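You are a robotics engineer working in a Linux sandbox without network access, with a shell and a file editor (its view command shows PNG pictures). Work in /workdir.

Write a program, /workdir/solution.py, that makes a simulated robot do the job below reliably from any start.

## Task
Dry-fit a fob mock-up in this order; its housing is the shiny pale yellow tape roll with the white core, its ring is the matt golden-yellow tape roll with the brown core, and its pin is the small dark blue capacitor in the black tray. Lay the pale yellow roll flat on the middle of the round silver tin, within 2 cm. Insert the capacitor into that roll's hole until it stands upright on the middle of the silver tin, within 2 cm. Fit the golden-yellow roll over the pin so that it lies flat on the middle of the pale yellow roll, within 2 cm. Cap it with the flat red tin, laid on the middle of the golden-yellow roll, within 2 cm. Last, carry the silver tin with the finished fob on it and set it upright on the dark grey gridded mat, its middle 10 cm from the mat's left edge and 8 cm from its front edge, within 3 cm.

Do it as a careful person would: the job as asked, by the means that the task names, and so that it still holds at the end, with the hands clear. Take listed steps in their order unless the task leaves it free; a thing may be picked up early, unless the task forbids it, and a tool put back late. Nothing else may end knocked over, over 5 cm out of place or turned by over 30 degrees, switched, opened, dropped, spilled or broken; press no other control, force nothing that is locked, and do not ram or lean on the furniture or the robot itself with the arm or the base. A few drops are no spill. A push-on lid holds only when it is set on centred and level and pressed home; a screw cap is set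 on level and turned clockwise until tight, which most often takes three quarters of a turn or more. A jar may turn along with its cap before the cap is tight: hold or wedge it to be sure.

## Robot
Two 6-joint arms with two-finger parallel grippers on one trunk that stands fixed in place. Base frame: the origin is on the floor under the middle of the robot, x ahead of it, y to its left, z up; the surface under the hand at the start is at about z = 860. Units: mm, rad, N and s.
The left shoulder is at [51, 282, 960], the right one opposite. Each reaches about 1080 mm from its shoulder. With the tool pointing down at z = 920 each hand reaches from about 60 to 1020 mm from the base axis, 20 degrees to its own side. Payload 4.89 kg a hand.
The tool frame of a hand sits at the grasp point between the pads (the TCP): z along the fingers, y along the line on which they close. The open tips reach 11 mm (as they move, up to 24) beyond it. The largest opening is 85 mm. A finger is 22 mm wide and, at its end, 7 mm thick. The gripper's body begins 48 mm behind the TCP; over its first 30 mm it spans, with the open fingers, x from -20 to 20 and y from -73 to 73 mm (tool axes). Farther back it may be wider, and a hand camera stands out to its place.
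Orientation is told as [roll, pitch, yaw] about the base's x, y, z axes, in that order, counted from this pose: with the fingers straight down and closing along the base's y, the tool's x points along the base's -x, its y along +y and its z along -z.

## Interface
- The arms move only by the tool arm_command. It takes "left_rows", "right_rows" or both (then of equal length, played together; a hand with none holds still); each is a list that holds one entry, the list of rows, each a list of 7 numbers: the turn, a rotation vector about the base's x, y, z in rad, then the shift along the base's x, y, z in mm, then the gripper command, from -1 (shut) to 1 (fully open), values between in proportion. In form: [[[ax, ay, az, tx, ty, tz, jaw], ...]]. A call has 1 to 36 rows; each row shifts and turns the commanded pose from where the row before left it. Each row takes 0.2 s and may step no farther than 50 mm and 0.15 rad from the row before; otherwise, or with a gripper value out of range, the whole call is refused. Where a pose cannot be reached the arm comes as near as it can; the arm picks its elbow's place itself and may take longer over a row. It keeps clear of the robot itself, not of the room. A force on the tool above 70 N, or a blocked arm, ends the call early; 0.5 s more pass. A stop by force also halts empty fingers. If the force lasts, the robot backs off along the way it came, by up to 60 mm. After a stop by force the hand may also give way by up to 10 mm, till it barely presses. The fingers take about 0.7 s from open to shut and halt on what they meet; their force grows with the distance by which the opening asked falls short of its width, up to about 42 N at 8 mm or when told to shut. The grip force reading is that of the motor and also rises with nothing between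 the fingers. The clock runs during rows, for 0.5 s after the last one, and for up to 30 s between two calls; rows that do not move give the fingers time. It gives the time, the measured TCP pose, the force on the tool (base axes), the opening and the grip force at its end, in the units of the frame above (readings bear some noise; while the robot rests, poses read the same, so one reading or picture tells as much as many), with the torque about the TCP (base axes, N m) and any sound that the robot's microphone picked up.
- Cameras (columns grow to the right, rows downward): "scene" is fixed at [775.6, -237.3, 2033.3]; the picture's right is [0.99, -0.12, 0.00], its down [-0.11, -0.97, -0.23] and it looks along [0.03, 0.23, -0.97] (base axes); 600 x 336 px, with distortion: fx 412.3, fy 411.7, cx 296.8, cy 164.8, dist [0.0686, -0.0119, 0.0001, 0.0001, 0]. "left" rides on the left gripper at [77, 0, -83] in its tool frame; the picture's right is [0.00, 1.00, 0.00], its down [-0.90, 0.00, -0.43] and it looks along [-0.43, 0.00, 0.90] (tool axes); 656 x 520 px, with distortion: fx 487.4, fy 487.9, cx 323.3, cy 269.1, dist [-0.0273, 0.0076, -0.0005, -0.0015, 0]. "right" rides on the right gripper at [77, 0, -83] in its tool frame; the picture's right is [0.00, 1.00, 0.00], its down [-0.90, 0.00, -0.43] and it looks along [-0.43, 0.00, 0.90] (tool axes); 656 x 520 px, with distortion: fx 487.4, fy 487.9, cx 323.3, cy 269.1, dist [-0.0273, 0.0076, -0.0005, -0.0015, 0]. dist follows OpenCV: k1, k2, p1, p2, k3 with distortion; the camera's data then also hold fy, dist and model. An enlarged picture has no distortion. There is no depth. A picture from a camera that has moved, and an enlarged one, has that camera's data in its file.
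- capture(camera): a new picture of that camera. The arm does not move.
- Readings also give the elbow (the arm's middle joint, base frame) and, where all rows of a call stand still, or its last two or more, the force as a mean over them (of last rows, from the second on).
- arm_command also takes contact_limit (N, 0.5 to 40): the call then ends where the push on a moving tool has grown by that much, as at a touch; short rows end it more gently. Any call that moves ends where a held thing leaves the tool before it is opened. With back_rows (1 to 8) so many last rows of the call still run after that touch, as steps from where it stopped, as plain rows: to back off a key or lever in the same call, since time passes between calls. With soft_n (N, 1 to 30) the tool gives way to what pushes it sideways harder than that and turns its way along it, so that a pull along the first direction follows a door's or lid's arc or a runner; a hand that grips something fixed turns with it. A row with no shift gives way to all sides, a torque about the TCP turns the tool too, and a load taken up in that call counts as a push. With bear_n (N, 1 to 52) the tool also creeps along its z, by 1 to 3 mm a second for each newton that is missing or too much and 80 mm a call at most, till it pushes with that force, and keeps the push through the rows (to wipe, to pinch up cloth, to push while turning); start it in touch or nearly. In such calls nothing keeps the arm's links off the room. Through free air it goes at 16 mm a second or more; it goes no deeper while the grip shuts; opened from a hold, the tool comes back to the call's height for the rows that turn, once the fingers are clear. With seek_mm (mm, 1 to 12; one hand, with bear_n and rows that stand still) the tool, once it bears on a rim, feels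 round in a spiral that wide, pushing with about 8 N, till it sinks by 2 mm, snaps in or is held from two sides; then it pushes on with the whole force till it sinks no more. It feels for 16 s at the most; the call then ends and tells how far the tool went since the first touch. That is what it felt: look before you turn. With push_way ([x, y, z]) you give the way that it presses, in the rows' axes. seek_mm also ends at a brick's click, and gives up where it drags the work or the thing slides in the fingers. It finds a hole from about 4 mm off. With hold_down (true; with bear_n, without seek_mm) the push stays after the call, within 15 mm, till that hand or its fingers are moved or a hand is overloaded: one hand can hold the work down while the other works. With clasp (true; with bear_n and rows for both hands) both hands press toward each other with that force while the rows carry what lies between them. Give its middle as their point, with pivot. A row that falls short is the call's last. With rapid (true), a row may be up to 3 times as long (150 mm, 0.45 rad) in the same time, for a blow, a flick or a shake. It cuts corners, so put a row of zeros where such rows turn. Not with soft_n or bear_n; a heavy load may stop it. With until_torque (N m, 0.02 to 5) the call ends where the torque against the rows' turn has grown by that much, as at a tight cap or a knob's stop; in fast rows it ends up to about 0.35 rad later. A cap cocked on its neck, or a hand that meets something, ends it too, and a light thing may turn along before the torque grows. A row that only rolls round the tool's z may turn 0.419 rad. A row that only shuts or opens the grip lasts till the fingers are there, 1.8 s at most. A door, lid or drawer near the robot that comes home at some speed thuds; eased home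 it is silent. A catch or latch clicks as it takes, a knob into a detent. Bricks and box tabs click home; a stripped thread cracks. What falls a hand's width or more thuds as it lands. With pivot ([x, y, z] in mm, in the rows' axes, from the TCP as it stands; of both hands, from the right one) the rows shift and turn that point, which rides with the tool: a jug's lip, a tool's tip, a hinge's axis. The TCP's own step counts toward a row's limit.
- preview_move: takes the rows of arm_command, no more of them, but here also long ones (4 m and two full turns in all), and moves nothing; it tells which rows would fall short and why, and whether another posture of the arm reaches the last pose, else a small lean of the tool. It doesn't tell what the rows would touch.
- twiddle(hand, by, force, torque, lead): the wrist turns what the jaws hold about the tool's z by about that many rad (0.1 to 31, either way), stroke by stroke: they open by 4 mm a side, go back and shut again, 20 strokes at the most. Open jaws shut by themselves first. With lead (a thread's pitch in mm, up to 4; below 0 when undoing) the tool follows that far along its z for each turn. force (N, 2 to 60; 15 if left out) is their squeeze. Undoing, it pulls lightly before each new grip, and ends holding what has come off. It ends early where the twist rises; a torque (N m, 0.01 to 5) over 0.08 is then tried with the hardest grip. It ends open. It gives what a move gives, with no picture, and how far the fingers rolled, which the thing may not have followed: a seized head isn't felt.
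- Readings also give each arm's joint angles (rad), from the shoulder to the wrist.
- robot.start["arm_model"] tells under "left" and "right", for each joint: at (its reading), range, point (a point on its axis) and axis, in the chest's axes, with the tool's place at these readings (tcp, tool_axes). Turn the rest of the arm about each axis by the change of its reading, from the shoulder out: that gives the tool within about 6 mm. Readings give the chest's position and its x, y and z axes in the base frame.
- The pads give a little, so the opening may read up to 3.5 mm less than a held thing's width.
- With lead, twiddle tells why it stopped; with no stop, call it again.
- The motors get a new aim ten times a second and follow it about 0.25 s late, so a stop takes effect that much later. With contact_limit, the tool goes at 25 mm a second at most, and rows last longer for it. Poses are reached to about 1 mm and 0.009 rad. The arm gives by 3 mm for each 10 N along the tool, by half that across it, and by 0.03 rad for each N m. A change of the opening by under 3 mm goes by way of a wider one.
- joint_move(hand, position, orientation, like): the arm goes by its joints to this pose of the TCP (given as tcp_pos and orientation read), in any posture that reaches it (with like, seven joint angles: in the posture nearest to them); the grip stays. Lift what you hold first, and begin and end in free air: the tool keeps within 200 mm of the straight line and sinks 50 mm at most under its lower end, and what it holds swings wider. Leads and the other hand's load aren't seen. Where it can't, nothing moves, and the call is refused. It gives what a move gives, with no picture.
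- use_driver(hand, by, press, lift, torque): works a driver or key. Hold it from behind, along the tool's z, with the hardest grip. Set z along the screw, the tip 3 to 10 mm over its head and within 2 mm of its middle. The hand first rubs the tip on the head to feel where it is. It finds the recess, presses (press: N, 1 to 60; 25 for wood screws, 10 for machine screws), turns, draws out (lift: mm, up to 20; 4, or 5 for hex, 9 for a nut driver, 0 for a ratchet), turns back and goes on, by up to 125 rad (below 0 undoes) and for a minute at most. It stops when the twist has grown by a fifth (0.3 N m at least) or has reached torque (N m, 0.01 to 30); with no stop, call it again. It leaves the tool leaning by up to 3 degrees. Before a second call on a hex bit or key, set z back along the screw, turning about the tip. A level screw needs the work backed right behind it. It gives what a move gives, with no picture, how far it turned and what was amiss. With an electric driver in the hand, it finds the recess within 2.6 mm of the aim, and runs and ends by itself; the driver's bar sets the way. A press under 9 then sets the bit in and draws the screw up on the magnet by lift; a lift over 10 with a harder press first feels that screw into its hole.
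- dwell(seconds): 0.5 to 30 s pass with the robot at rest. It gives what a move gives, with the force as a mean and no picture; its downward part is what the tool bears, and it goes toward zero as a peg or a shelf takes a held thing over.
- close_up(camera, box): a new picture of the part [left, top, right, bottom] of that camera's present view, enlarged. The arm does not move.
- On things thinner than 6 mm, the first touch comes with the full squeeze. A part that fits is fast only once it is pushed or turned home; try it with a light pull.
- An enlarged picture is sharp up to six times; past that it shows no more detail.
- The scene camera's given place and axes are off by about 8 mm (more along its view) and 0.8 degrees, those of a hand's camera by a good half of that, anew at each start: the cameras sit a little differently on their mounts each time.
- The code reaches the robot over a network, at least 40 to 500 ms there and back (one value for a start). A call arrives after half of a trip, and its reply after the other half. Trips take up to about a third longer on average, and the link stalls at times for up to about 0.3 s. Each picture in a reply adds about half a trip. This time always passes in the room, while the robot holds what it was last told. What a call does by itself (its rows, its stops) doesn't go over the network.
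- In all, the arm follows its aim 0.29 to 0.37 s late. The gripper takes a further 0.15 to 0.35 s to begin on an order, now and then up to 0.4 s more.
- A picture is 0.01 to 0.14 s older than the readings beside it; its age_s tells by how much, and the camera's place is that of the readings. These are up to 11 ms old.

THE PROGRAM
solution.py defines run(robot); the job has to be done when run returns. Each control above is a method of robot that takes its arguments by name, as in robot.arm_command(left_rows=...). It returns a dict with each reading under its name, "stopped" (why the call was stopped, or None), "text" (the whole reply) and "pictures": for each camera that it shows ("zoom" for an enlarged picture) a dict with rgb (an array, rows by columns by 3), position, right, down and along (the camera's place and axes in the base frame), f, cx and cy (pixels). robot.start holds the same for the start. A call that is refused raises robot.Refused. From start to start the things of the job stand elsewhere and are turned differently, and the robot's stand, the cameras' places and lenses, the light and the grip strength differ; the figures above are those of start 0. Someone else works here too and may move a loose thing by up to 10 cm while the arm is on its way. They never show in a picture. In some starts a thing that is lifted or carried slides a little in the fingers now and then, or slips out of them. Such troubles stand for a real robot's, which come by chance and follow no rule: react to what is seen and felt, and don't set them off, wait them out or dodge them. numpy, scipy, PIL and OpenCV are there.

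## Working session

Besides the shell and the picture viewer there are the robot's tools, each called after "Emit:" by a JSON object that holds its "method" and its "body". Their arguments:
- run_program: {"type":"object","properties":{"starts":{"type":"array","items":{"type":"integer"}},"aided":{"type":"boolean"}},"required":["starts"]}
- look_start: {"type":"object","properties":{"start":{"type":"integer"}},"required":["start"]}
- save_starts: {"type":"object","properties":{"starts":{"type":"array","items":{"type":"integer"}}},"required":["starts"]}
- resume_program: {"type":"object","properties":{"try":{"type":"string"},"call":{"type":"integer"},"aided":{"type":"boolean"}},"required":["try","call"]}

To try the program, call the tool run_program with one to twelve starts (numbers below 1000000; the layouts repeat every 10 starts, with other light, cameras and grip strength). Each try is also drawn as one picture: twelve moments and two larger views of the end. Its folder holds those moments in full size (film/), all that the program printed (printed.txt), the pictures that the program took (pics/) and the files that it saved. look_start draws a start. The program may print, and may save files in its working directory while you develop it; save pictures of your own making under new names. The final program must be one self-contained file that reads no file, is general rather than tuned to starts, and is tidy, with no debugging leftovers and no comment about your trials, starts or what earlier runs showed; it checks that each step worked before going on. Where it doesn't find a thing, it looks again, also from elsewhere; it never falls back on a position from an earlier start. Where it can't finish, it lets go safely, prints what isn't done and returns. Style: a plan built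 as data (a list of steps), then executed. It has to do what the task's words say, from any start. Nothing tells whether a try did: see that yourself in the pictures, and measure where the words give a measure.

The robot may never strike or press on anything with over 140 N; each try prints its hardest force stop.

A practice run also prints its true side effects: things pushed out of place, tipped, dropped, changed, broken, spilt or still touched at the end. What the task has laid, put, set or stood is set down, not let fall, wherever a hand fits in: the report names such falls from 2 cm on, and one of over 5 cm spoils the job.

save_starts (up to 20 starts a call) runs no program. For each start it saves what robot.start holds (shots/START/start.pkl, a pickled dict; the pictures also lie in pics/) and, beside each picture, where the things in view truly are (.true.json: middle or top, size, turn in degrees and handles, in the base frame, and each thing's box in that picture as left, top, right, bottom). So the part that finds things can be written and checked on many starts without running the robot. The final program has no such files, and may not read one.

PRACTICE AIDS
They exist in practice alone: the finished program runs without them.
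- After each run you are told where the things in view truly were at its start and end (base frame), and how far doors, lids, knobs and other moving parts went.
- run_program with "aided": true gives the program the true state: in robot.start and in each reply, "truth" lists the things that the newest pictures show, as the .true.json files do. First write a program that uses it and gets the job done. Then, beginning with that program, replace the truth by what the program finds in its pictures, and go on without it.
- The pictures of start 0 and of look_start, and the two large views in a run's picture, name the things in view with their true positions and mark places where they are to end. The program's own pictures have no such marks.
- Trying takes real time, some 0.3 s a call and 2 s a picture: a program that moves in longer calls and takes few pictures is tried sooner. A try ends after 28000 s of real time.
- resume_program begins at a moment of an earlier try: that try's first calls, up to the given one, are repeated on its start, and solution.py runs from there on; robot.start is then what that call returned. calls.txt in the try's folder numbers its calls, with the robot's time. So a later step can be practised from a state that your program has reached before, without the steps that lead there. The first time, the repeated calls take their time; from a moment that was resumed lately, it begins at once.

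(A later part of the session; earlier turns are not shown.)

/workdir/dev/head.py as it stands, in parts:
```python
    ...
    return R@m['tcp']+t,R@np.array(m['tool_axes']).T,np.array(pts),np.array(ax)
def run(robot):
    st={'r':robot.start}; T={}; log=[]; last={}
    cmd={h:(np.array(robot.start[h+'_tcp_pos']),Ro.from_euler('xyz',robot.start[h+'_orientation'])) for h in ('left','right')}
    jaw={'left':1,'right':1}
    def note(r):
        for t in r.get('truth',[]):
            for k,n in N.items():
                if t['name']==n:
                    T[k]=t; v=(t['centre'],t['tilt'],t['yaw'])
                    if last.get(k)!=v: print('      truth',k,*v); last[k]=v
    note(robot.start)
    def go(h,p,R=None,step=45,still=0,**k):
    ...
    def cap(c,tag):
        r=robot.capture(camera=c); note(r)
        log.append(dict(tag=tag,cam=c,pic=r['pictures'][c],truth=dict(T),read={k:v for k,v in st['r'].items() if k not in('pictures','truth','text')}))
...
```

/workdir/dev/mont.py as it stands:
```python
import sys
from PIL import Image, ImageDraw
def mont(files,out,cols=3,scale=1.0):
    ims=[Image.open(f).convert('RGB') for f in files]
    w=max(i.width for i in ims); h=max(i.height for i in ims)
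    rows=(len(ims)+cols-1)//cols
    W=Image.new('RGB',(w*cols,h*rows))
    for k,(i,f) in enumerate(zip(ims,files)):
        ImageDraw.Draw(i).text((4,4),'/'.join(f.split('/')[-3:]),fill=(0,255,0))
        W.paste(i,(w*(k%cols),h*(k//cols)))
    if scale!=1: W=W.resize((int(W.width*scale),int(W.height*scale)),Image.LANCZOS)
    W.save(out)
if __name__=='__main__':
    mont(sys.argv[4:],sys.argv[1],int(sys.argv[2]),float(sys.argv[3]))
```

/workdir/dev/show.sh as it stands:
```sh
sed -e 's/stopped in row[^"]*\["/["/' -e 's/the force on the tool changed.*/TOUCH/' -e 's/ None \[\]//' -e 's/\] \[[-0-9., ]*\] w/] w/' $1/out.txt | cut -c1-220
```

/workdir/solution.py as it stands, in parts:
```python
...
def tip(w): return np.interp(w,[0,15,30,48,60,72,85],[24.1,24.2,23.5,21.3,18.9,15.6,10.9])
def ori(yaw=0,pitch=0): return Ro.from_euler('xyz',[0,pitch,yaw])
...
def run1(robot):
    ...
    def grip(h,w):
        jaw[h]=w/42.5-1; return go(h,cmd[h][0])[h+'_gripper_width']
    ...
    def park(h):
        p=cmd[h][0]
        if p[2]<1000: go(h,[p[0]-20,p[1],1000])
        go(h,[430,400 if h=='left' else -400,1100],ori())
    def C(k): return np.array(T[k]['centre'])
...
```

```bash
cd /workdir; python3 - <<'EOF'
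head=open('dev/head.py').read().replace("def run(robot):","def run(robot):\n    import contextlib\n    with open('out.txt','w') as f, contextlib.redirect_stdout(f): run1(robot)\ndef run1(robot):")
open('dev/head2.py','w').write(head)
open('solution.py','w').write(head+'''
    h='left'; jaw[h]=-1; cap('scene','s'); cap(h,'x')
    for i in range(7):
        go(h,cmd[h][0]+[0,0,2.5]); print(st['r']['left_wrist_torque'])
    cap(h,'x')
''')
EOF
```

```text
(no output)
```

Emit:
{"method": "resume_program", "body": {"try": "005_start8", "call": 101, "aided": true}}

```text
start 8: the program ran to its end; ended at 140 s after 10 calls; force stops 0; side effects: insulating tape is still touched; spirit pad is still touched; picture: runs/006_start8/film.png
truly, at the start (base frame, mm): heat tape roll middle [562.0, -305.0, 870.0], turned -14.0 degrees; alcohol pad tin middle [647.0, -102.0, 871.0], turned 109.0 degrees; capacitor middle [670.0, 230.0, 879.0], turned -90.0 degrees; insulating tape middle [662.0, -441.0, 869.0], turned -103.0 degrees; flux tin middle [650.0, -340.0, 864.0], turned -90.0 degrees; gridded bench mat middle [994.0, -137.0, 861.0], turned -90.0 degrees; flux tin lid middle [650.0, -340.0, 867.0], turned -90.0 degrees; antistatic tray middle [670.0, 230.0, 871.0], turned -90.0 degrees; card loader board middle [890.0, -263.0, 882.0], turned -88.0 degrees; disc hub middle [920.0, -253.0, 919.0], turned to -0.0 degrees (shut 0.0, open 360.0); fine screwdriver middle [771.0, -576.0, 865.0], turned 92.0 degrees; four-port controller board middle [876.0, -124.0, 882.0], turned -90.0 degrees; fine screwdriver middle [788.0, -580.0, 865.0], turned 90.0 degrees; printed drive tray middle [930.0, -255.0, 897.0], turned -90.0 degrees; fine screwdriver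 middle [805.0, -584.0, 865.0], turned 88.0 degrees; perforated steel shield middle [923.0, -240.0, 871.0], turned -90.0 degrees
truly, at the end (base frame, mm): heat tape roll middle [647.0, -105.0, 893.0], turned -15.0 degrees; alcohol pad tin middle [646.0, -102.0, 871.0], turned 106.0 degrees; capacitor middle [646.0, -102.0, 898.0], turned -90.0 degrees; insulating tape middle [648.0, -111.0, 917.0], turned -110.0 degrees; flux tin middle [660.0, -156.0, 864.0], turned -101.0 degrees; gridded bench mat middle [994.0, -137.0, 861.0], turned -90.0 degrees; flux tin lid middle [660.0, -156.0, 867.0], turned -101.0 degrees; four-port controller board middle [876.0, -124.0, 882.0], turned -90.0 degrees; card loader board middle [890.0, -263.0, 882.0], turned -88.0 degrees; printed fan bracket middle [950.0, -101.0, 890.0], turned -94.0 degrees; silicone soldering mat middle [914.0, -197.0, 864.0], turned -89.0 degrees; disc hub middle [920.0, -253.0, 919.0], turned to -0.0 degrees (shut 0.0, open 360.0); fan rotor middle [964.0, -112.0, 893.0], turned to 0.0 degrees (shut 0.0, open 360.0); perforated steel shield middle [923.0, -240.0, 871.0], turned -90.0 degrees; antistatic tray middle [670.0, 230.0, 871.0], turned -90.0 degrees; printed drive tray middle [930.0, -255.0, 897.0], turned -90.0 degrees
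truly, parts that move: disc hub turns from 0 (shut) to 360 (open) degrees: -0 at the start, -0 to -0 on the way, -0 at the end; fan rotor turns from 0 (shut) to 360 (open) degrees: 0 at the start, 0 to 0 on the way, 0 at the end; voltage dial turns from 0 (shut) to 240 (open) degrees: 0 at the start, 0 to 0 on the way, 0 at the end
```

```bash
cd /workdir; d=$(ls -d runs/006*); sh dev/show.sh $d | sed 's/  */ /g' | grep -v -E "lid|mat|tray"; python3 dev/mont.py /tmp/a.png 3 0.7 runs/005_start8/pics/*_left.png >/dev/null; python3 dev/mont.py /tmp/a.png 4 0.6 $(ls runs/005_start8/pics/*_left.png | tail -6 | head -4) $(ls runs/005_start1/pics/*_left.png | tail -5 | head -3) $(ls $d/pics/*_left.png | tail -1)
```

```text
 truth pale [648.0, -105.0, 893.0] 0 -15.0
 truth silver [647.0, -102.0, 871.0] 0 109.0
 truth pin [647.0, -102.0, 898.0] 0 -90.0
 truth gold [646.0, -102.0, 912.0] 0 -103.0
 truth red [647.0, -104.0, 926.0] 0 -90.0
132.7 left [645.9 -96.1 884.3] err [ 0.2 -1.2 -1.2] w 59.6 43.5 F [-0.3, -0.8, -1.4]
 truth pale [648.0, -106.0, 894.0] 0 -15.0
 truth silver [647.0, -103.0, 873.0] 0 109.0
 truth gold [647.0, -103.0, 914.0] 0 -103.0
 truth red [648.0, -105.0, 928.0] 0 -90.0
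[0.01, -0.03, 0.0]
133.7 left [645.9 -96.1 886.8] err [ 0.1 -0.5 -0.2] w 59.6 43.7 F [-0.2, 0.1, -1.5]
 truth pale [648.0, -106.0, 898.0] 0 -15.0
 truth silver [647.0, -103.0, 876.0] 0 109.0
 truth gold [646.0, -103.0, 917.0] 0 -103.0
 truth red [647.0, -105.0, 931.0] 0 -90.0
[0.01, -0.02, 0.0]
134.6 left [645.9 -96.1 889.3] err [ 0.9 -0.4 -0.6] w 59.6 43.2 F [-0.2, -0.8, -1.1]
 truth pale [649.0, -105.0, 900.0] 0 -15.0
 truth silver [648.0, -102.0, 878.0] 0 109.0
 truth gold [647.0, -102.0, 919.0] 0 -103.0
 truth red [648.0, -105.0, 933.0] 0 -90.0
[0.03, 0.02, 0.03]
135.6 left [645.9 -96.1 891.8] err [ 0.6 -0.4 -0.3] w 59.6 43.4 F [-0.5, -0.2, -1.1]
 truth pale [649.0, -105.0, 903.0] 0 -15.0
 truth silver [648.0, -102.0, 881.0] 0 109.0
 truth gold [647.0, -103.0, 922.0] 0 -103.0
 truth red [648.0, -105.0, 936.0] 0 -90.0
[0.0, 0.0, -0.02]
136.5 left [645.9 -96.1 894.3] err [ 0. 0.6 -0.2] w 59.6 43.0 F [0.1, 0.2, -1.4]
 truth pale [648.0, -105.0, 905.0] 0 -15.0
 truth silver [647.0, -102.0, 884.0] 0 109.0
 truth gold [647.0, -102.0, 925.0] 0 -103.0
 truth red [647.0, -104.0, 938.0] 0 -90.0
[0.02, -0.01, -0.04]
137.5 left [645.9 -96.1 896.8] err [ 0.1 0.3 -0.2] w 59.6 43.4 F [0.5, -0.3, -1.8]
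 truth pale [648.0, -105.0, 908.0] 0 -15.0
 truth silver [647.0, -102.0, 886.0] 0 109.0
 truth gold [647.0, -102.0, 927.0] 0 -103.0
 truth red [647.0, -104.0, 941.0] 0 -90.0
[0.0, 0.0, 0.0]
139.4 left [645.9 -96.1 899.3] err [-0.8 -0.1 0.6] w 59.3 42.7 F [0.3, 0.3, 0.2]
 truth pale [647.0, -105.0, 893.0] 0 -15.0
 truth silver [646.0, -102.0, 871.0] 0 106.0
 truth gold [648.0, -111.0, 917.0] 11 -110.0
 truth red [660.0, -156.0, 864.0] 0 -101.0
[0.02, 0.02, 0.02]
 truth pin [646.0, -102.0, 898.0] 0 -90.0
```

View /tmp/a.png

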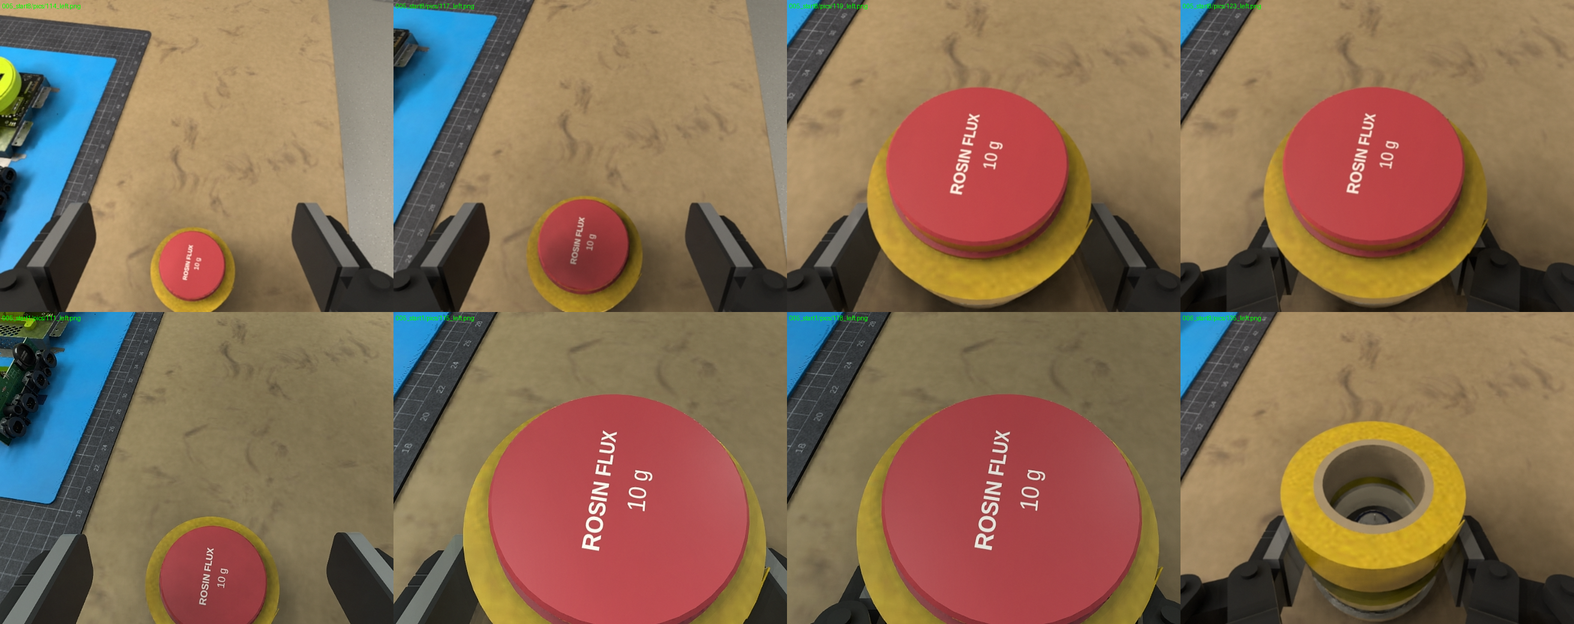

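```bash
cd /workdir; python3 - <<'EOF'
head=open('dev/head2.py').read()
open('solution.py','w').write(head+'''
    def exact(p):
        for _ in range(2):
            e=np.array(p)-st['r'][h+'_tcp_pos']
            if abs(e[2])<.5 and np.linalg.norm(e)<1.3: break
            go(h,cmd[h][0]+e,step=8)
    h='left'; cap('scene','before carry'); s=np.array([647,-102.]); th=np.radians(74); yaw=np.radians(110); R=ori(yaw,th)
    zt=R.apply([0,0,-1]); hd=np.r_[zt[:2]/np.linalg.norm(zt[:2]),0]
    def tcp(xy,foot): return np.r_[xy,foot+1.5+11*np.sin(th)]+hd*8-zt*tip(59)
    jaw[h]=1
    go(h,tcp(s[:2],Z)+[0,0,150],R); cap(h,'tilt high')
    go(h,tcp(s[:2],Z)+[0,0,85]-hd*50); cap(h,'tilt hover')
    go(h,tcp(s[:2],Z)+[0,0,30],step=5,contact_limit=6); cap(h,'tilt hover')
    go(h,tcp(s[:2],Z),step=5,contact_limit=6); exact(tcp(s[:2],Z)); cap(h,'tilt around')
    p=cmd[h][0]
    go(h,p-[0,0,10],step=1,contact_limit=4); print(st['r']['left_joint angles'],st['r']['left_wrist_torque'])
    go(h,p); exact(tcp(s[:2],Z))
    grip(h,68); grip(h,56); grip(h,0); cap(h,'tilt gripped')
    go(h,tcp(s[:2],Z+18),step=5,still=4); cap(h,'x'); print(st['r']['text'][-400:])
    go(h,cmd[h][0]+[30,50,0],step=5,still=4,contact_limit=3); cap(h,'x')
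    grip(h,85); cap(h,'x'); cap('scene','x')
''')
EOF
```

```text
(no output)
```

Emit:
{"method": "resume_program", "body": {"try": "005_start8", "call": 92, "aided": true}}

```text
start 8: the program ran to its end; ended at 151 s after 26 calls; force stops 0; side effects: none; picture: runs/007_start8/film.png
truly, at the start (base frame, mm): heat tape roll middle [562.0, -305.0, 870.0], turned -14.0 degrees; alcohol pad tin middle [647.0, -102.0, 871.0], turned 109.0 degrees; capacitor middle [670.0, 230.0, 879.0], turned -90.0 degrees; insulating tape middle [662.0, -441.0, 869.0], turned -103.0 degrees; flux tin middle [650.0, -340.0, 864.0], turned -90.0 degrees; gridded bench mat middle [994.0, -137.0, 861.0], turned -90.0 degrees; flux tin lid middle [650.0, -340.0, 867.0], turned -90.0 degrees; antistatic tray middle [670.0, 230.0, 871.0], turned -90.0 degrees; card loader board middle [890.0, -263.0, 882.0], turned -88.0 degrees; disc hub middle [920.0, -253.0, 919.0], turned to -0.0 degrees (shut 0.0, open 360.0); fine screwdriver middle [771.0, -576.0, 865.0], turned 92.0 degrees; four-port controller board middle [876.0, -124.0, 882.0], turned -90.0 degrees; fine screwdriver middle [788.0, -580.0, 865.0], turned 90.0 degrees; printed drive tray middle [930.0, -255.0, 897.0], turned -90.0 degrees; fine screwdriver middle [805.0, -584.0, 865.0], turned 88.0 degrees; perforated steel shield middle [923.0, -240.0, 871.0], turned -90.0 degrees
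truly, at the end (base frame, mm): heat tape roll middle [649.0, -105.0, 893.0], turned -15.0 degrees; alcohol pad tin middle [647.0, -102.0, 871.0], turned 109.0 degrees; insulating tape middle [647.0, -102.0, 912.0], turned -103.0 degrees; flux tin middle [648.0, -104.0, 926.0], turned -90.0 degrees; gridded bench mat middle [994.0, -137.0, 861.0], turned -90.0 degrees; flux tin lid middle [648.0, -104.0, 929.0], turned -90.0 degrees; reset lever middle [870.0, -72.0, 894.0], turned to -0.0 degrees (shut 0.0, open 22.0); four-port controller board middle [876.0, -124.0, 882.0], turned -90.0 degrees; fan push switch middle [930.0, -91.0, 903.0], slid to -0.0 (shut 0.0, open 3.0); antistatic tray middle [670.0, 230.0, 871.0], turned -90.0 degrees; printed fan bracket middle [950.0, -101.0, 890.0], turned -94.0 degrees; supply lead plug middle [838.0, 200.0, 863.0], turned -90.0 degrees; fan rotor middle [964.0, -112.0, 893.0], turned to 0.0 degrees (shut 0.0, open 360.0); card adapter middle [892.0, -254.0, 909.0], turned -88.0 degrees; silicone soldering mat middle [914.0, -197.0, 864.0], turned -89.0 degrees; card loader board middle [890.0, -263.0, 882.0], turned -88.0 degrees
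truly, parts that move: disc hub turns from 0 (shut) to 360 (open) degrees: -0 at the start, -0 to -0 on the way, -0 at the end; fan rotor turns from 0 (shut) to 360 (open) degrees: 0 at the start, 0 to 0 on the way, 0 at the end; voltage dial turns from 0 (shut) to 240 (open) degrees: 0 at the start, 0 to 0 on the way, 0 at the end; reset lever turns from 0 (shut) to 22 (open) degrees: -0 at the start, -0 to -0 on the way, -0 at the end; fan push switch slides from 0 (shut) to 3 (open) mm: -0 at the start, -0 to -0 on the way, -0 at the end
```

```bash
cd /workdir; d=$(ls -d runs/007*); sh dev/show.sh $d | sed 's/  */ /g' | grep -v -E "lid|mat|tray|^right|^chest"; python3 dev/mont.py /tmp/a.png 4 0.55 $(ls $d/pics/*_left.png | tail -8)
```

```text
 truth pale [649.0, -105.0, 893.0] 0 -15.0
 truth silver [647.0, -102.0, 871.0] 0 109.0
 truth pin [647.0, -102.0, 898.0] 0 -90.0
 truth gold [647.0, -102.0, 912.0] 0 -103.0
 truth red [648.0, -104.0, 926.0] 0 -90.0
120.6 left [ 643.5 -92.3 1027.3] err [-2.7 0.9 0.3] w 85.4 0.0 F [0.5, 0.4, -0.3]
121.9 left [626.4 -45.3 962.3] err [-2.5 0.1 0.1] w 85.4 0.1 F [0.0, 0.4, 1.2]
124.1 left [643.5 -92.3 907.3] err [-11.8 34.3 44.1] w 85.4 0.0 F [-0.5, -0.2, -0.2] stopped in row 7 (left hand): the arm was blocked (forearm on something outside); the commanded pose is now the measured one ['hardes
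126.3 left [643.5 -92.3 877.3] err [-8.2 33.4 87.9] w 85.4 0.0 F [-0.6, -0.4, -0.1] stopped in row 3 (left hand): the arm was blocked (forearm on something outside); the commanded pose is now the measured one ['hardest p
128.5 left [638.5 -89.6 861.6] err [ -0.5 25.8 105.6] w 85.4 0.1 F [-0.5, -0.5, -0.5] stopped in row 5 (left hand): the arm was blocked (forearm on something outside); the commanded pose is now the measured one ['hardes
130.0 left [635.8 -84.7 859.6] err [ 5.4 15.4 98.1] w 85.4 0.0 F [-0.7, -0.5, -0.7] stopped in row 5 (left hand): the arm was blocked (forearm on something outside); the commanded pose is now the measured one ['hardest p
133.0 left [630.4 -56.3 939.5] err [ 12.6 -13.1 31.8] w 85.4 0.1 F [0.4, -0.1, -0.3] stopped in row 7 (left hand): the arm was blocked (forearm on something outside); the commanded pose is now the measured one ['hardest
[0.26, 0.764, 0.0, 1.791, 3.718, 0.672, 2.763] [0.03, 0.0, 0.01]
134.0 left [630.4 -56.3 949.5] err [ 12.6 -13. 21.9] w 85.4 0.1 F [0.3, 0.4, -0.1] None ['hardest press of base, trunk or arm so far: 79 N', 'stops so far: 5']
136.3 left [630.8 -79.2 855.4] err [ 13.4 7.4 118.7] w 85.4 0.0 F [0.0, 0.3, 1.0] stopped in row 5 (left hand): the arm was blocked (forearm on something outside); the commanded pose is now the measured one ['hardest p
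137.8 left [629.6 -76.7 852.7] err [ 15.3 1.6 112.2] w 85.4 0.1 F [0.1, 0.6, 0.3] stopped in row 5 (left hand): the arm was blocked (forearm on something outside); the commanded pose is now the measured one ['hardest p
139.1 left [630.4 -56.3 949.5] err [ 14.5 -18.9 15.9] w 68.1 0.0 F [-0.2, 0.7, 0.3] None ['hardest press of base, trunk or arm so far: 79 N', 'stops so far: 7']
140.4 left [630.4 -56.3 949.5] err [ 14.4 -18.3 14.9] w 56.3 0.1 F [0.5, -0.1, -0.8] None ['hardest press of base, trunk or arm so far: 79 N', 'stops so far: 7']
142.2 left [630.4 -56.3 949.5] err [ 15.1 -17.9 13.6] w 0.1 35.3 F [-0.2, 0.1, 0.3] None ['hardest press of base, trunk or arm so far: 79 N', 'stops so far: 7']
144.6 left [643.5 -92.3 895.3] err [ 5. 15.4 81.5] w 0.1 35.2 F [-0.5, 0.5, -0.1] stopped in row 4 (left hand): the arm was blocked (forearm on something outside); the commanded pose is now the measured one ['hardest pr
joints allow a turn about the tool's z of: [5.76, -0.175]
the left forearm leant on something, up to 73 N
hardest press of base, trunk or arm so far: 79 N
stops so far: 8
stopped in row 4 (left hand): the arm was blocked (forearm on something outside); the commanded pose is now the measured one
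148.7 left [660.4 -6.3 949.5] err [ 18.3 -20.3 27.3] w 0.1 35.6 F [-0.1, 0.4, 0.3] None ['hardest press of base, trunk or arm so far: 79 N', 'stops so far: 8']
150.8 left [660.4 -6.3 949.5] err [ 18.2 -20.3 27.3] w 85.3 0.1 F [-0.2, 0.1, 0.7] None ['hardest press of base, trunk or arm so far: 79 N', 'stops so far: 8']
```

View /tmp/a.png

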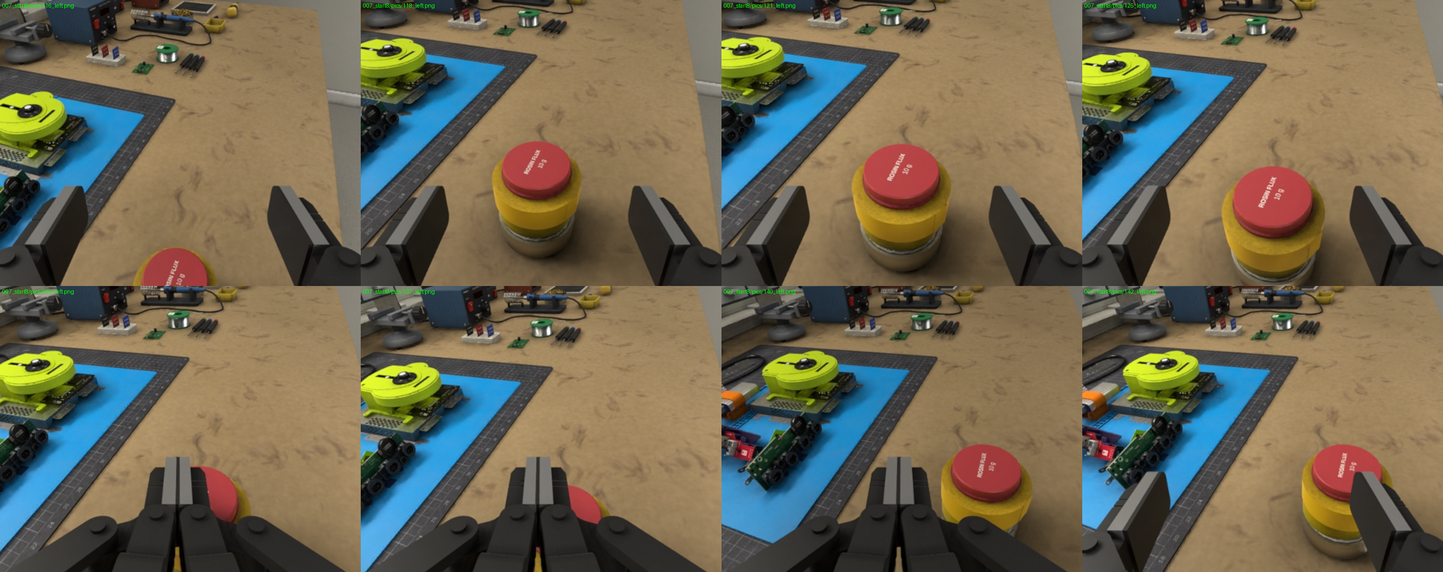

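```bash
cd /workdir; cat > dev/kin.py <<'EOF'
import numpy as np
from scipy.spatial.transform import Rotation as Ro
def post(side,p,R):
    z=R.apply([0,0,-1]); f=R.apply([1,0,0]); S=np.array([60,420*side,960.])
    W=p-242*z; d=W-S; al=np.arctan2(d[1],d[0])+side*np.arcsin(133.3/np.hypot(*d[:2]))
    u=np.array([np.cos(al),np.sin(al),0]); n=np.array([-u[1],u[0],0]); a=np.cross(z,n); s=np.linalg.norm(a); a/=s
    W1=W-100*a
    return dict(st=np.hypot((W1-S)@u,W1[2]-960),W=W,W1=W1,F=W1+side*127*n,q7=np.arctan2(np.cross(a,f)@-z,a@f),al=al,s=s)
if __name__=='__main__':
    print(post(1,np.array([643,-69.4,971.3]),Ro.from_euler('xyz',[0,74,110],degrees=True)))
    print(post(1,np.array([899.1,120.9,899.7]),Ro.from_euler('xyz',[0,.954,1.749])))
    print(post(1,np.array([645.8,-95.5,882]),Ro.from_euler('xyz',[0,.954,1.749])))
    for th in (60,68,74):
      for xy in [(647,-102),(774,-107),(649,109),(560,-150),(830,-190),(849,63),(849,163),(949,63),(949,163)]:
        out=[]
        for side in (1,-1):
          ok=[]
          for yaw in range(-180,180,3):
            R=Ro.from_euler('xyz',[0,th,yaw],degrees=True); p=np.r_[xy,873]-11*R.apply([0,0,-1])
            q=post(side,p,R)
            if q['st']<808 and q['W1'][2]>925 and abs(q['q7'])<2.95: ok.append(yaw)
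          out.append((ok[0],ok[-1],len(ok)) if ok else None)
        print(th,xy,out)
EOF
python3 dev/kin.py
```

```text
{'st': np.float64(511.11439690266434), 'W': array([ 563.43745115,  149.1963064 , 1038.00424011]), 'W1': array([520.02271207, 160.66015647, 948.6524602 ]), 'F': array([552.44629563, 283.45148853, 948.6524602 ]), 'q7': np.float64(2.7639218498188787), 'al': np.float64(-0.25816191071856687), 's': np.float64(0.6138536881644594)}
{'st': np.float64(704.3925371448545), 'W': array([ 864.10705891,  315.18183227, 1039.6787974 ]), 'W1': array([ 766.12126981,  311.70088509, 1020.0149183 ]), 'F': array([ 761.61243643,  438.62082215, 1020.0149183 ]), 'q7': np.float64(1.814251128525338), 'al': np.float64(0.03551008742231629), 's': np.float64(0.5899428266300546)}
{'st': np.float64(540.5216892773245), 'W': array([ 610.80705891,   98.78183227, 1021.9787974 ]), 'W1': array([531.90062131, 124.69859053, 966.28233659]), 'F': array([571.53078059, 245.35699461, 966.28233659]), 'q7': np.float64(2.322351442389307), 'al': np.float64(-0.3173484349734585), 's': np.float64(0.6964473835798685)}
60 (647, -102) [(-174, 111, 49), (-126, 159, 75)]
60 (774, -107) [(-168, 111, 32), (-129, 156, 50)]
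60 (649, 109) [(-159, 129, 77), (-108, 174, 47)]
60 (560, -150) [(-180, 102, 53), (-132, 159, 98)]
60 (830, -190) [(-168, 108, 15), (-135, 147, 46)]
60 (849, 63) [(-156, 126, 37), (-117, 162, 27)]
60 (849, 163) [(-150, 132, 42), (-111, 168, 17)]
60 (949, 63) [(-153, 126, 22), (-117, 159, 9)]
60 (949, 163) [(-147, 132, 27), None]
68 (647, -102) [(-147, 84, 28), (-105, 135, 52)]
68 (774, -107) [(-141, 87, 15), (-105, 129, 30)]
68 (649, 109) [(-135, 105, 53), (-84, 147, 27)]
68 (560, -150) [(-156, 78, 33), (-111, 138, 84)]
68 (830, -190) [(75, 84, 4), (-111, 123, 27)]
68 (849, 63) [(-129, 99, 17), (-90, 138, 10)]
68 (849, 163) [(-123, 108, 23), (-84, -78, 3)]
68 (949, 63) [(87, 99, 5), None]
68 (949, 163) [(-123, 108, 11), None]
74 (647, -102) [(-141, 78, 22), (-96, 129, 43)]
74 (774, -107) [(-135, 81, 10), (-96, 123, 23)]
74 (649, 109) [(-129, 99, 45), (-78, 141, 21)]
74 (560, -150) [(-150, 72, 27), (-105, 132, 80)]
74 (830, -190) [(75, 75, 1), (-102, 117, 20)]
74 (849, 63) [(-123, 93, 12), (-84, -72, 5)]
74 (849, 163) [(-117, 99, 16), (-78, -78, 1)]
74 (949, 63) [(87, 93, 3), None]
74 (949, 163) [(90, 99, 4), None]
```

```bash
cd /workdir; cat > dev/mkflat.py <<'EOF'
import sys
th,yaw,over,w=sys.argv[1:5]
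head=open('dev/head2.py').read()
open('solution.py','w').write(head+f'''
    def exact(p):
        for _ in range(2):
            e=np.array(p)-st['r'][h+'_tcp_pos']
            if abs(e[2])<.5 and np.linalg.norm(e)<1.3: break
            go(h,cmd[h][0]+e,step=8)
    h='left'; cap('scene','before carry'); s=np.array([647,-102.]); th=np.radians({th}); yaw=np.radians({yaw}); R=ori(yaw,th)
    zt=R.apply([0,0,-1]); hd=np.r_[zt[:2]/np.linalg.norm(zt[:2]),0]
    def tcp(xy,foot): return np.r_[xy,foot+1.5+11*np.sin(th)]+hd*{over}-zt*tip(59)
    jaw[h]=1
    go(h,tcp(s[:2],Z)+[0,0,100]-hd*50,R); cap(h,'tilt hover')
    if go(h,tcp(s[:2],Z)+[0,0,30],step=5,contact_limit=6)['stopped']: return
    if go(h,tcp(s[:2],Z),step=5,contact_limit=6)['stopped']: return
    exact(tcp(s[:2],Z)); cap(h,'tilt around')
    grip(h,66); p=cmd[h][0]
    go(h,p-[0,0,6],step=1,contact_limit=4); print(st['r']['left_joint angles'],st['r']['left_wrist_torque'])
    go(h,p); exact(tcp(s[:2],Z))
    grip(h,57); grip(h,{w}); cap(h,'tilt gripped')
    go(h,cmd[h][0]+[0,0,20],step=5,still=4); cap(h,'x')
    go(h,cmd[h][0]+[30,50,0],step=5,still=4,contact_limit=2.5); cap(h,'x')
    grip(h,85); cap(h,'x'); cap('scene','x')
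''')
EOF
python3 dev/mkflat.py 68 72 7 0
```

```text
(no output)
```

Emit:
{"method": "resume_program", "body": {"try": "005_start8", "call": 92, "aided": true}}

```text
start 8: the program ran to its end; ended at 146 s after 22 calls; force stops 0; side effects: none; picture: runs/008_start8/film.png
truly, at the start (base frame, mm): heat tape roll middle [562.0, -305.0, 870.0], turned -14.0 degrees; alcohol pad tin middle [647.0, -102.0, 871.0], turned 109.0 degrees; capacitor middle [670.0, 230.0, 879.0], turned -90.0 degrees; insulating tape middle [662.0, -441.0, 869.0], turned -103.0 degrees; flux tin middle [650.0, -340.0, 864.0], turned -90.0 degrees; gridded bench mat middle [994.0, -137.0, 861.0], turned -90.0 degrees; flux tin lid middle [650.0, -340.0, 867.0], turned -90.0 degrees; antistatic tray middle [670.0, 230.0, 871.0], turned -90.0 degrees; card loader board middle [890.0, -263.0, 882.0], turned -88.0 degrees; disc hub middle [920.0, -253.0, 919.0], turned to -0.0 degrees (shut 0.0, open 360.0); fine screwdriver middle [771.0, -576.0, 865.0], turned 92.0 degrees; four-port controller board middle [876.0, -124.0, 882.0], turned -90.0 degrees; fine screwdriver middle [788.0, -580.0, 865.0], turned 90.0 degrees; printed drive tray middle [930.0, -255.0, 897.0], turned -90.0 degrees; fine screwdriver middle [805.0, -584.0, 865.0], turned 88.0 degrees; perforated steel shield middle [923.0, -240.0, 871.0], turned -90.0 degrees
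truly, at the end (base frame, mm): heat tape roll middle [673.0, -48.0, 893.0], turned -13.0 degrees; alcohol pad tin middle [677.0, -52.0, 871.0], turned 106.0 degrees; insulating tape middle [675.0, -49.0, 912.0], turned -103.0 degrees; flux tin middle [676.0, -53.0, 926.0], turned -96.0 degrees; gridded bench mat middle [994.0, -137.0, 861.0], turned -90.0 degrees; flux tin lid middle [676.0, -53.0, 929.0], turned -96.0 degrees; four-port controller board middle [876.0, -124.0, 882.0], turned -90.0 degrees; printed fan bracket middle [950.0, -101.0, 890.0], turned -94.0 degrees; antistatic tray middle [670.0, 230.0, 871.0], turned -90.0 degrees; supply lead plug middle [838.0, 200.0, 863.0], turned -90.0 degrees; silicone soldering mat middle [914.0, -197.0, 864.0], turned -89.0 degrees; fan rotor middle [964.0, -112.0, 893.0], turned to 0.0 degrees (shut 0.0, open 360.0); card loader board middle [890.0, -263.0, 882.0], turned -88.0 degrees; disc hub middle [920.0, -253.0, 919.0], turned to -0.0 degrees (shut 0.0, open 360.0); perforated steel shield middle [923.0, -240.0, 871.0], turned -90.0 degrees; printed drive tray middle [930.0, -255.0, 897.0], turned -90.0 degrees
truly, parts that move: disc hub turns from 0 (shut) to 360 (open) degrees: -0 at the start, -0 to -0 on the way, -0 at the end; fan rotor turns from 0 (shut) to 360 (open) degrees: 0 at the start, 0 to 0 on the way, 0 at the end
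```

```bash
cd /workdir; d=$(ls -d runs/008*); sh dev/show.sh $d | sed 's/  */ /g' | grep -v -E "lid|mat|tray|^right|^chest" | tail -n +6; python3 dev/mkflat.py 68 72 7 57
```

```text
125.9 left [650.3 -91.8 908.9] err [-0.8 0.1 0.5] w 85.4 0.1 F [0.0, 0.6, 1.0]
127.8 left [650.3 -91.8 878.9] err [-0.6 0.1 0.6] w 85.4 0.1 F [0.7, -0.2, -0.2]
128.8 left [650.9 -91.9 878.2] err [-0.7 -0.6 0.2] w 85.4 0.2 F [-0.4, 0.2, 0.0]
130.3 left [650.9 -91.9 878.2] err [0.1 0.1 0.1] w 66.3 0.0 F [0.0, 0.6, 0.3]
132.0 left [650.9 -91.9 872.2] err [0.1 0. 5. ] w 66.3 0.0 F [0.2, -0.3, 2.0] ["stopped in row 5 (left hand): TOUCH
[0.239, 0.843, 0.0, 1.435, 2.084, 0.4, 1.363] [0.16, -0.02, -0.01]
133.0 left [650.9 -91.9 878.2] err [-0.1 -0.2 -0.2] w 66.3 0.1 F [0.1, 0.8, 0.3]
134.0 left [650.4 -91.6 879.1] err [ 0.1 0.5 -1. ] w 66.3 0.1 F [0.0, 0.0, 1.0]
134.9 left [650.2 -92.4 879.8] err [-0.7 0.8 -0.6] w 66.3 0.1 F [0.2, 0.3, -0.1]
136.3 left [650.2 -92.4 879.8] err [-0.6 0.9 -0.5] w 59.8 9.1 F [0.0, 0.0, 0.3]
 truth pale [646.0, -104.0, 893.0] 0 -17.0
 truth silver [646.0, -102.0, 871.0] 0 108.0
 truth gold [645.0, -102.0, 912.0] 0 -104.0
 truth red [645.0, -104.0, 926.0] 0 -91.0
137.6 left [650.2 -92.4 879.8] err [-0.5 1. -0.4] w 59.8 40.8 F [0.0, -0.6, 1.1]
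 truth gold [644.0, -102.0, 912.0] 0 -104.0
140.2 left [650.2 -92.4 899.8] err [-0.9 1.1 -0.5] w 59.8 41.3 F [-0.5, 0.3, -1.6]
 truth pale [646.0, -105.0, 913.0] 0 -17.0
 truth silver [646.0, -102.0, 891.0] 0 108.0
 truth gold [644.0, -102.0, 932.0] 0 -104.0
 truth red [645.0, -104.0, 946.0] 0 -91.0
144.3 left [680.2 -42.4 899.8] err [-0.6 0.7 -0.6] w 59.8 41.2 F [0.7, 0.4, -2.2]
 truth pale [676.0, -55.0, 913.0] 0 -17.0
 truth silver [676.0, -52.0, 891.0] 0 108.0
 truth gold [674.0, -52.0, 932.0] 0 -104.0
 truth red [675.0, -54.0, 946.0] 0 -91.0
145.9 left [680.2 -42.4 899.8] err [-0.6 0.7 -0.6] w 85.2 0.0 F [0.3, -0.1, 0.5]
 truth pale [673.0, -48.0, 893.0] 0 -13.0
 truth silver [677.0, -52.0, 871.0] 0 106.0
 truth gold [675.0, -49.0, 912.0] 0 -103.0
 truth red [676.0, -53.0, 926.0] 0 -96.0
```

Emit:
{"method": "resume_program", "body": {"try": "005_start8", "call": 92, "aided": true}}

```text
start 8: the program ran to its end; ended at 142 s after 19 calls; force stops 0; side effects: none; picture: runs/009_start8/film.png
truly, at the start (base frame, mm): heat tape roll middle [562.0, -305.0, 870.0], turned -14.0 degrees; alcohol pad tin middle [647.0, -102.0, 871.0], turned 109.0 degrees; capacitor middle [670.0, 230.0, 879.0], turned -90.0 degrees; insulating tape middle [662.0, -441.0, 869.0], turned -103.0 degrees; flux tin middle [650.0, -340.0, 864.0], turned -90.0 degrees; gridded bench mat middle [994.0, -137.0, 861.0], turned -90.0 degrees; flux tin lid middle [650.0, -340.0, 867.0], turned -90.0 degrees; antistatic tray middle [670.0, 230.0, 871.0], turned -90.0 degrees; card loader board middle [890.0, -263.0, 882.0], turned -88.0 degrees; disc hub middle [920.0, -253.0, 919.0], turned to -0.0 degrees (shut 0.0, open 360.0); fine screwdriver middle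 [771.0, -576.0, 865.0], turned 92.0 degrees; four-port controller board middle [876.0, -124.0, 882.0], turned -90.0 degrees; fine screwdriver middle [788.0, -580.0, 865.0], turned 90.0 degrees; printed drive tray middle [930.0, -255.0, 897.0], turned -90.0 degrees; fine screwdriver middle [805.0, -584.0, 865.0], turned 88.0 degrees; perforated steel shield middle [923.0, -240.0, 871.0], turned -90.0 degrees
truly, at the end (base frame, mm): heat tape roll middle [681.0, -57.0, 893.0], turned -18.0 degrees; alcohol pad tin middle [680.0, -53.0, 871.0], turned 107.0 degrees; insulating tape middle [681.0, -55.0, 912.0], turned -106.0 degrees; flux tin middle [681.0, -56.0, 926.0], turned -91.0 degrees; gridded bench mat middle [994.0, -137.0, 861.0], turned -90.0 degrees; flux tin lid middle [681.0, -56.0, 929.0], turned -91.0 degrees; four-port controller board middle [876.0, -124.0, 882.0], turned -90.0 degrees; printed fan bracket middle [950.0, -101.0, 890.0], turned -94.0 degrees; antistatic tray middle [670.0, 230.0, 871.0], turned -90.0 degrees; supply lead plug middle [838.0, 200.0, 863.0], turned -90.0 degrees; silicone soldering mat middle [914.0, -197.0, 864.0], turned -89.0 degrees; fan rotor middle [964.0, -112.0, 893.0], turned to 0.0 degrees (shut 0.0, open 360.0); card loader board middle [890.0, -263.0, 882.0], turned -88.0 degrees; disc hub middle [920.0, -253.0, 919.0], turned to -0.0 degrees (shut 0.0, open 360.0); perforated steel shield middle [923.0, -240.0, 871.0], turned -90.0 degrees; printed drive tray middle [930.0, -255.0, 897.0], turned -90.0 degrees
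truly, parts that move: disc hub turns from 0 (shut) to 360 (open) degrees: -0 at the start, -0 to -0 on the way, -0 at the end; fan rotor turns from 0 (shut) to 360 (open) degrees: 0 at the start, 0 to 0 on the way, 0 at the end
```

```bash
cd /workdir; d=$(ls -d runs/009*); sh dev/show.sh $d | sed 's/  */ /g' | grep -v -E "lid|mat|tray|^right|^chest" | tail -n +13
```

```text
 truth pale [646.0, -105.0, 893.0] 0 -16.0
 truth silver [646.0, -102.0, 871.0] 0 108.0
 truth gold [644.0, -102.0, 912.0] 0 -104.0
 truth red [645.0, -104.0, 926.0] 0 -91.0
132.6 left [650.3 -91.8 878.9] err [-0.7 0. 0.4] w 60.2 9.1 F [-0.1, 0.0, 1.0]
135.2 left [650.3 -91.8 898.9] err [-0.1 0.4 -0.3] w 60.2 9.1 F [0.4, -0.1, -2.3]
 truth pale [647.0, -104.0, 912.0] 0 -16.0
 truth silver [647.0, -102.0, 891.0] 0 108.0
 truth gold [645.0, -102.0, 932.0] 0 -104.0
 truth red [646.0, -104.0, 945.0] 0 -91.0
139.3 left [680.3 -41.8 898.9] err [-0.1 0.6 -0.1] w 60.2 8.6 F [-0.1, 0.2, -2.0]
 truth pale [677.0, -54.0, 912.0] 0 -16.0
 truth silver [677.0, -52.0, 891.0] 0 108.0
 truth gold [675.0, -51.0, 932.0] 0 -104.0
 truth red [676.0, -54.0, 946.0] 0 -91.0
141.1 left [680.3 -41.8 898.9] err [-0. 0.6 -0.1] w 85.4 0.0 F [0.9, 0.5, -0.5]
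 truth pale [681.0, -57.0, 893.0] 0 -18.0
 truth silver [680.0, -53.0, 871.0] 0 107.0
 truth gold [681.0, -55.0, 912.0] 0 -106.0
 truth red [681.0, -56.0, 926.0] 0 -91.0
```

```bash
cd /workdir; python3 - <<'EOF'
head=open('dev/head2.py').read()
open('solution.py','w').write(head+'''
    park('right'); park('left'); cap('scene','scene')
    for h,s in (('left',1),('right',-1)):
        V={'left':[(620,300,1100,0),(620,30,1100,0),(700,100,1020,70),(700,230,1040,-70)],'right':[(620,-420,1100,0),(620,-170,1100,0),(700,-200,1020,-70),(700,-330,1040,70)]}[h]
        for x,y,z,yaw in V:
            go(h,[x,y,z],ori(np.radians(yaw)),still=1); cap(h,'survey')
        for k in (('silver','pin') if h=='left' else ('silver','red')):
            c=C(k); go(h,[c[0]-10,c[1],950],ori(),still=1); cap(h,'hover '+k)
        park(h)
    for l in log: l['pic']=dict(l['pic'],rgb=None)
    pickle.dump(log,open('log.pkl','wb'))
''')
EOF
```

```text
(no output)
```

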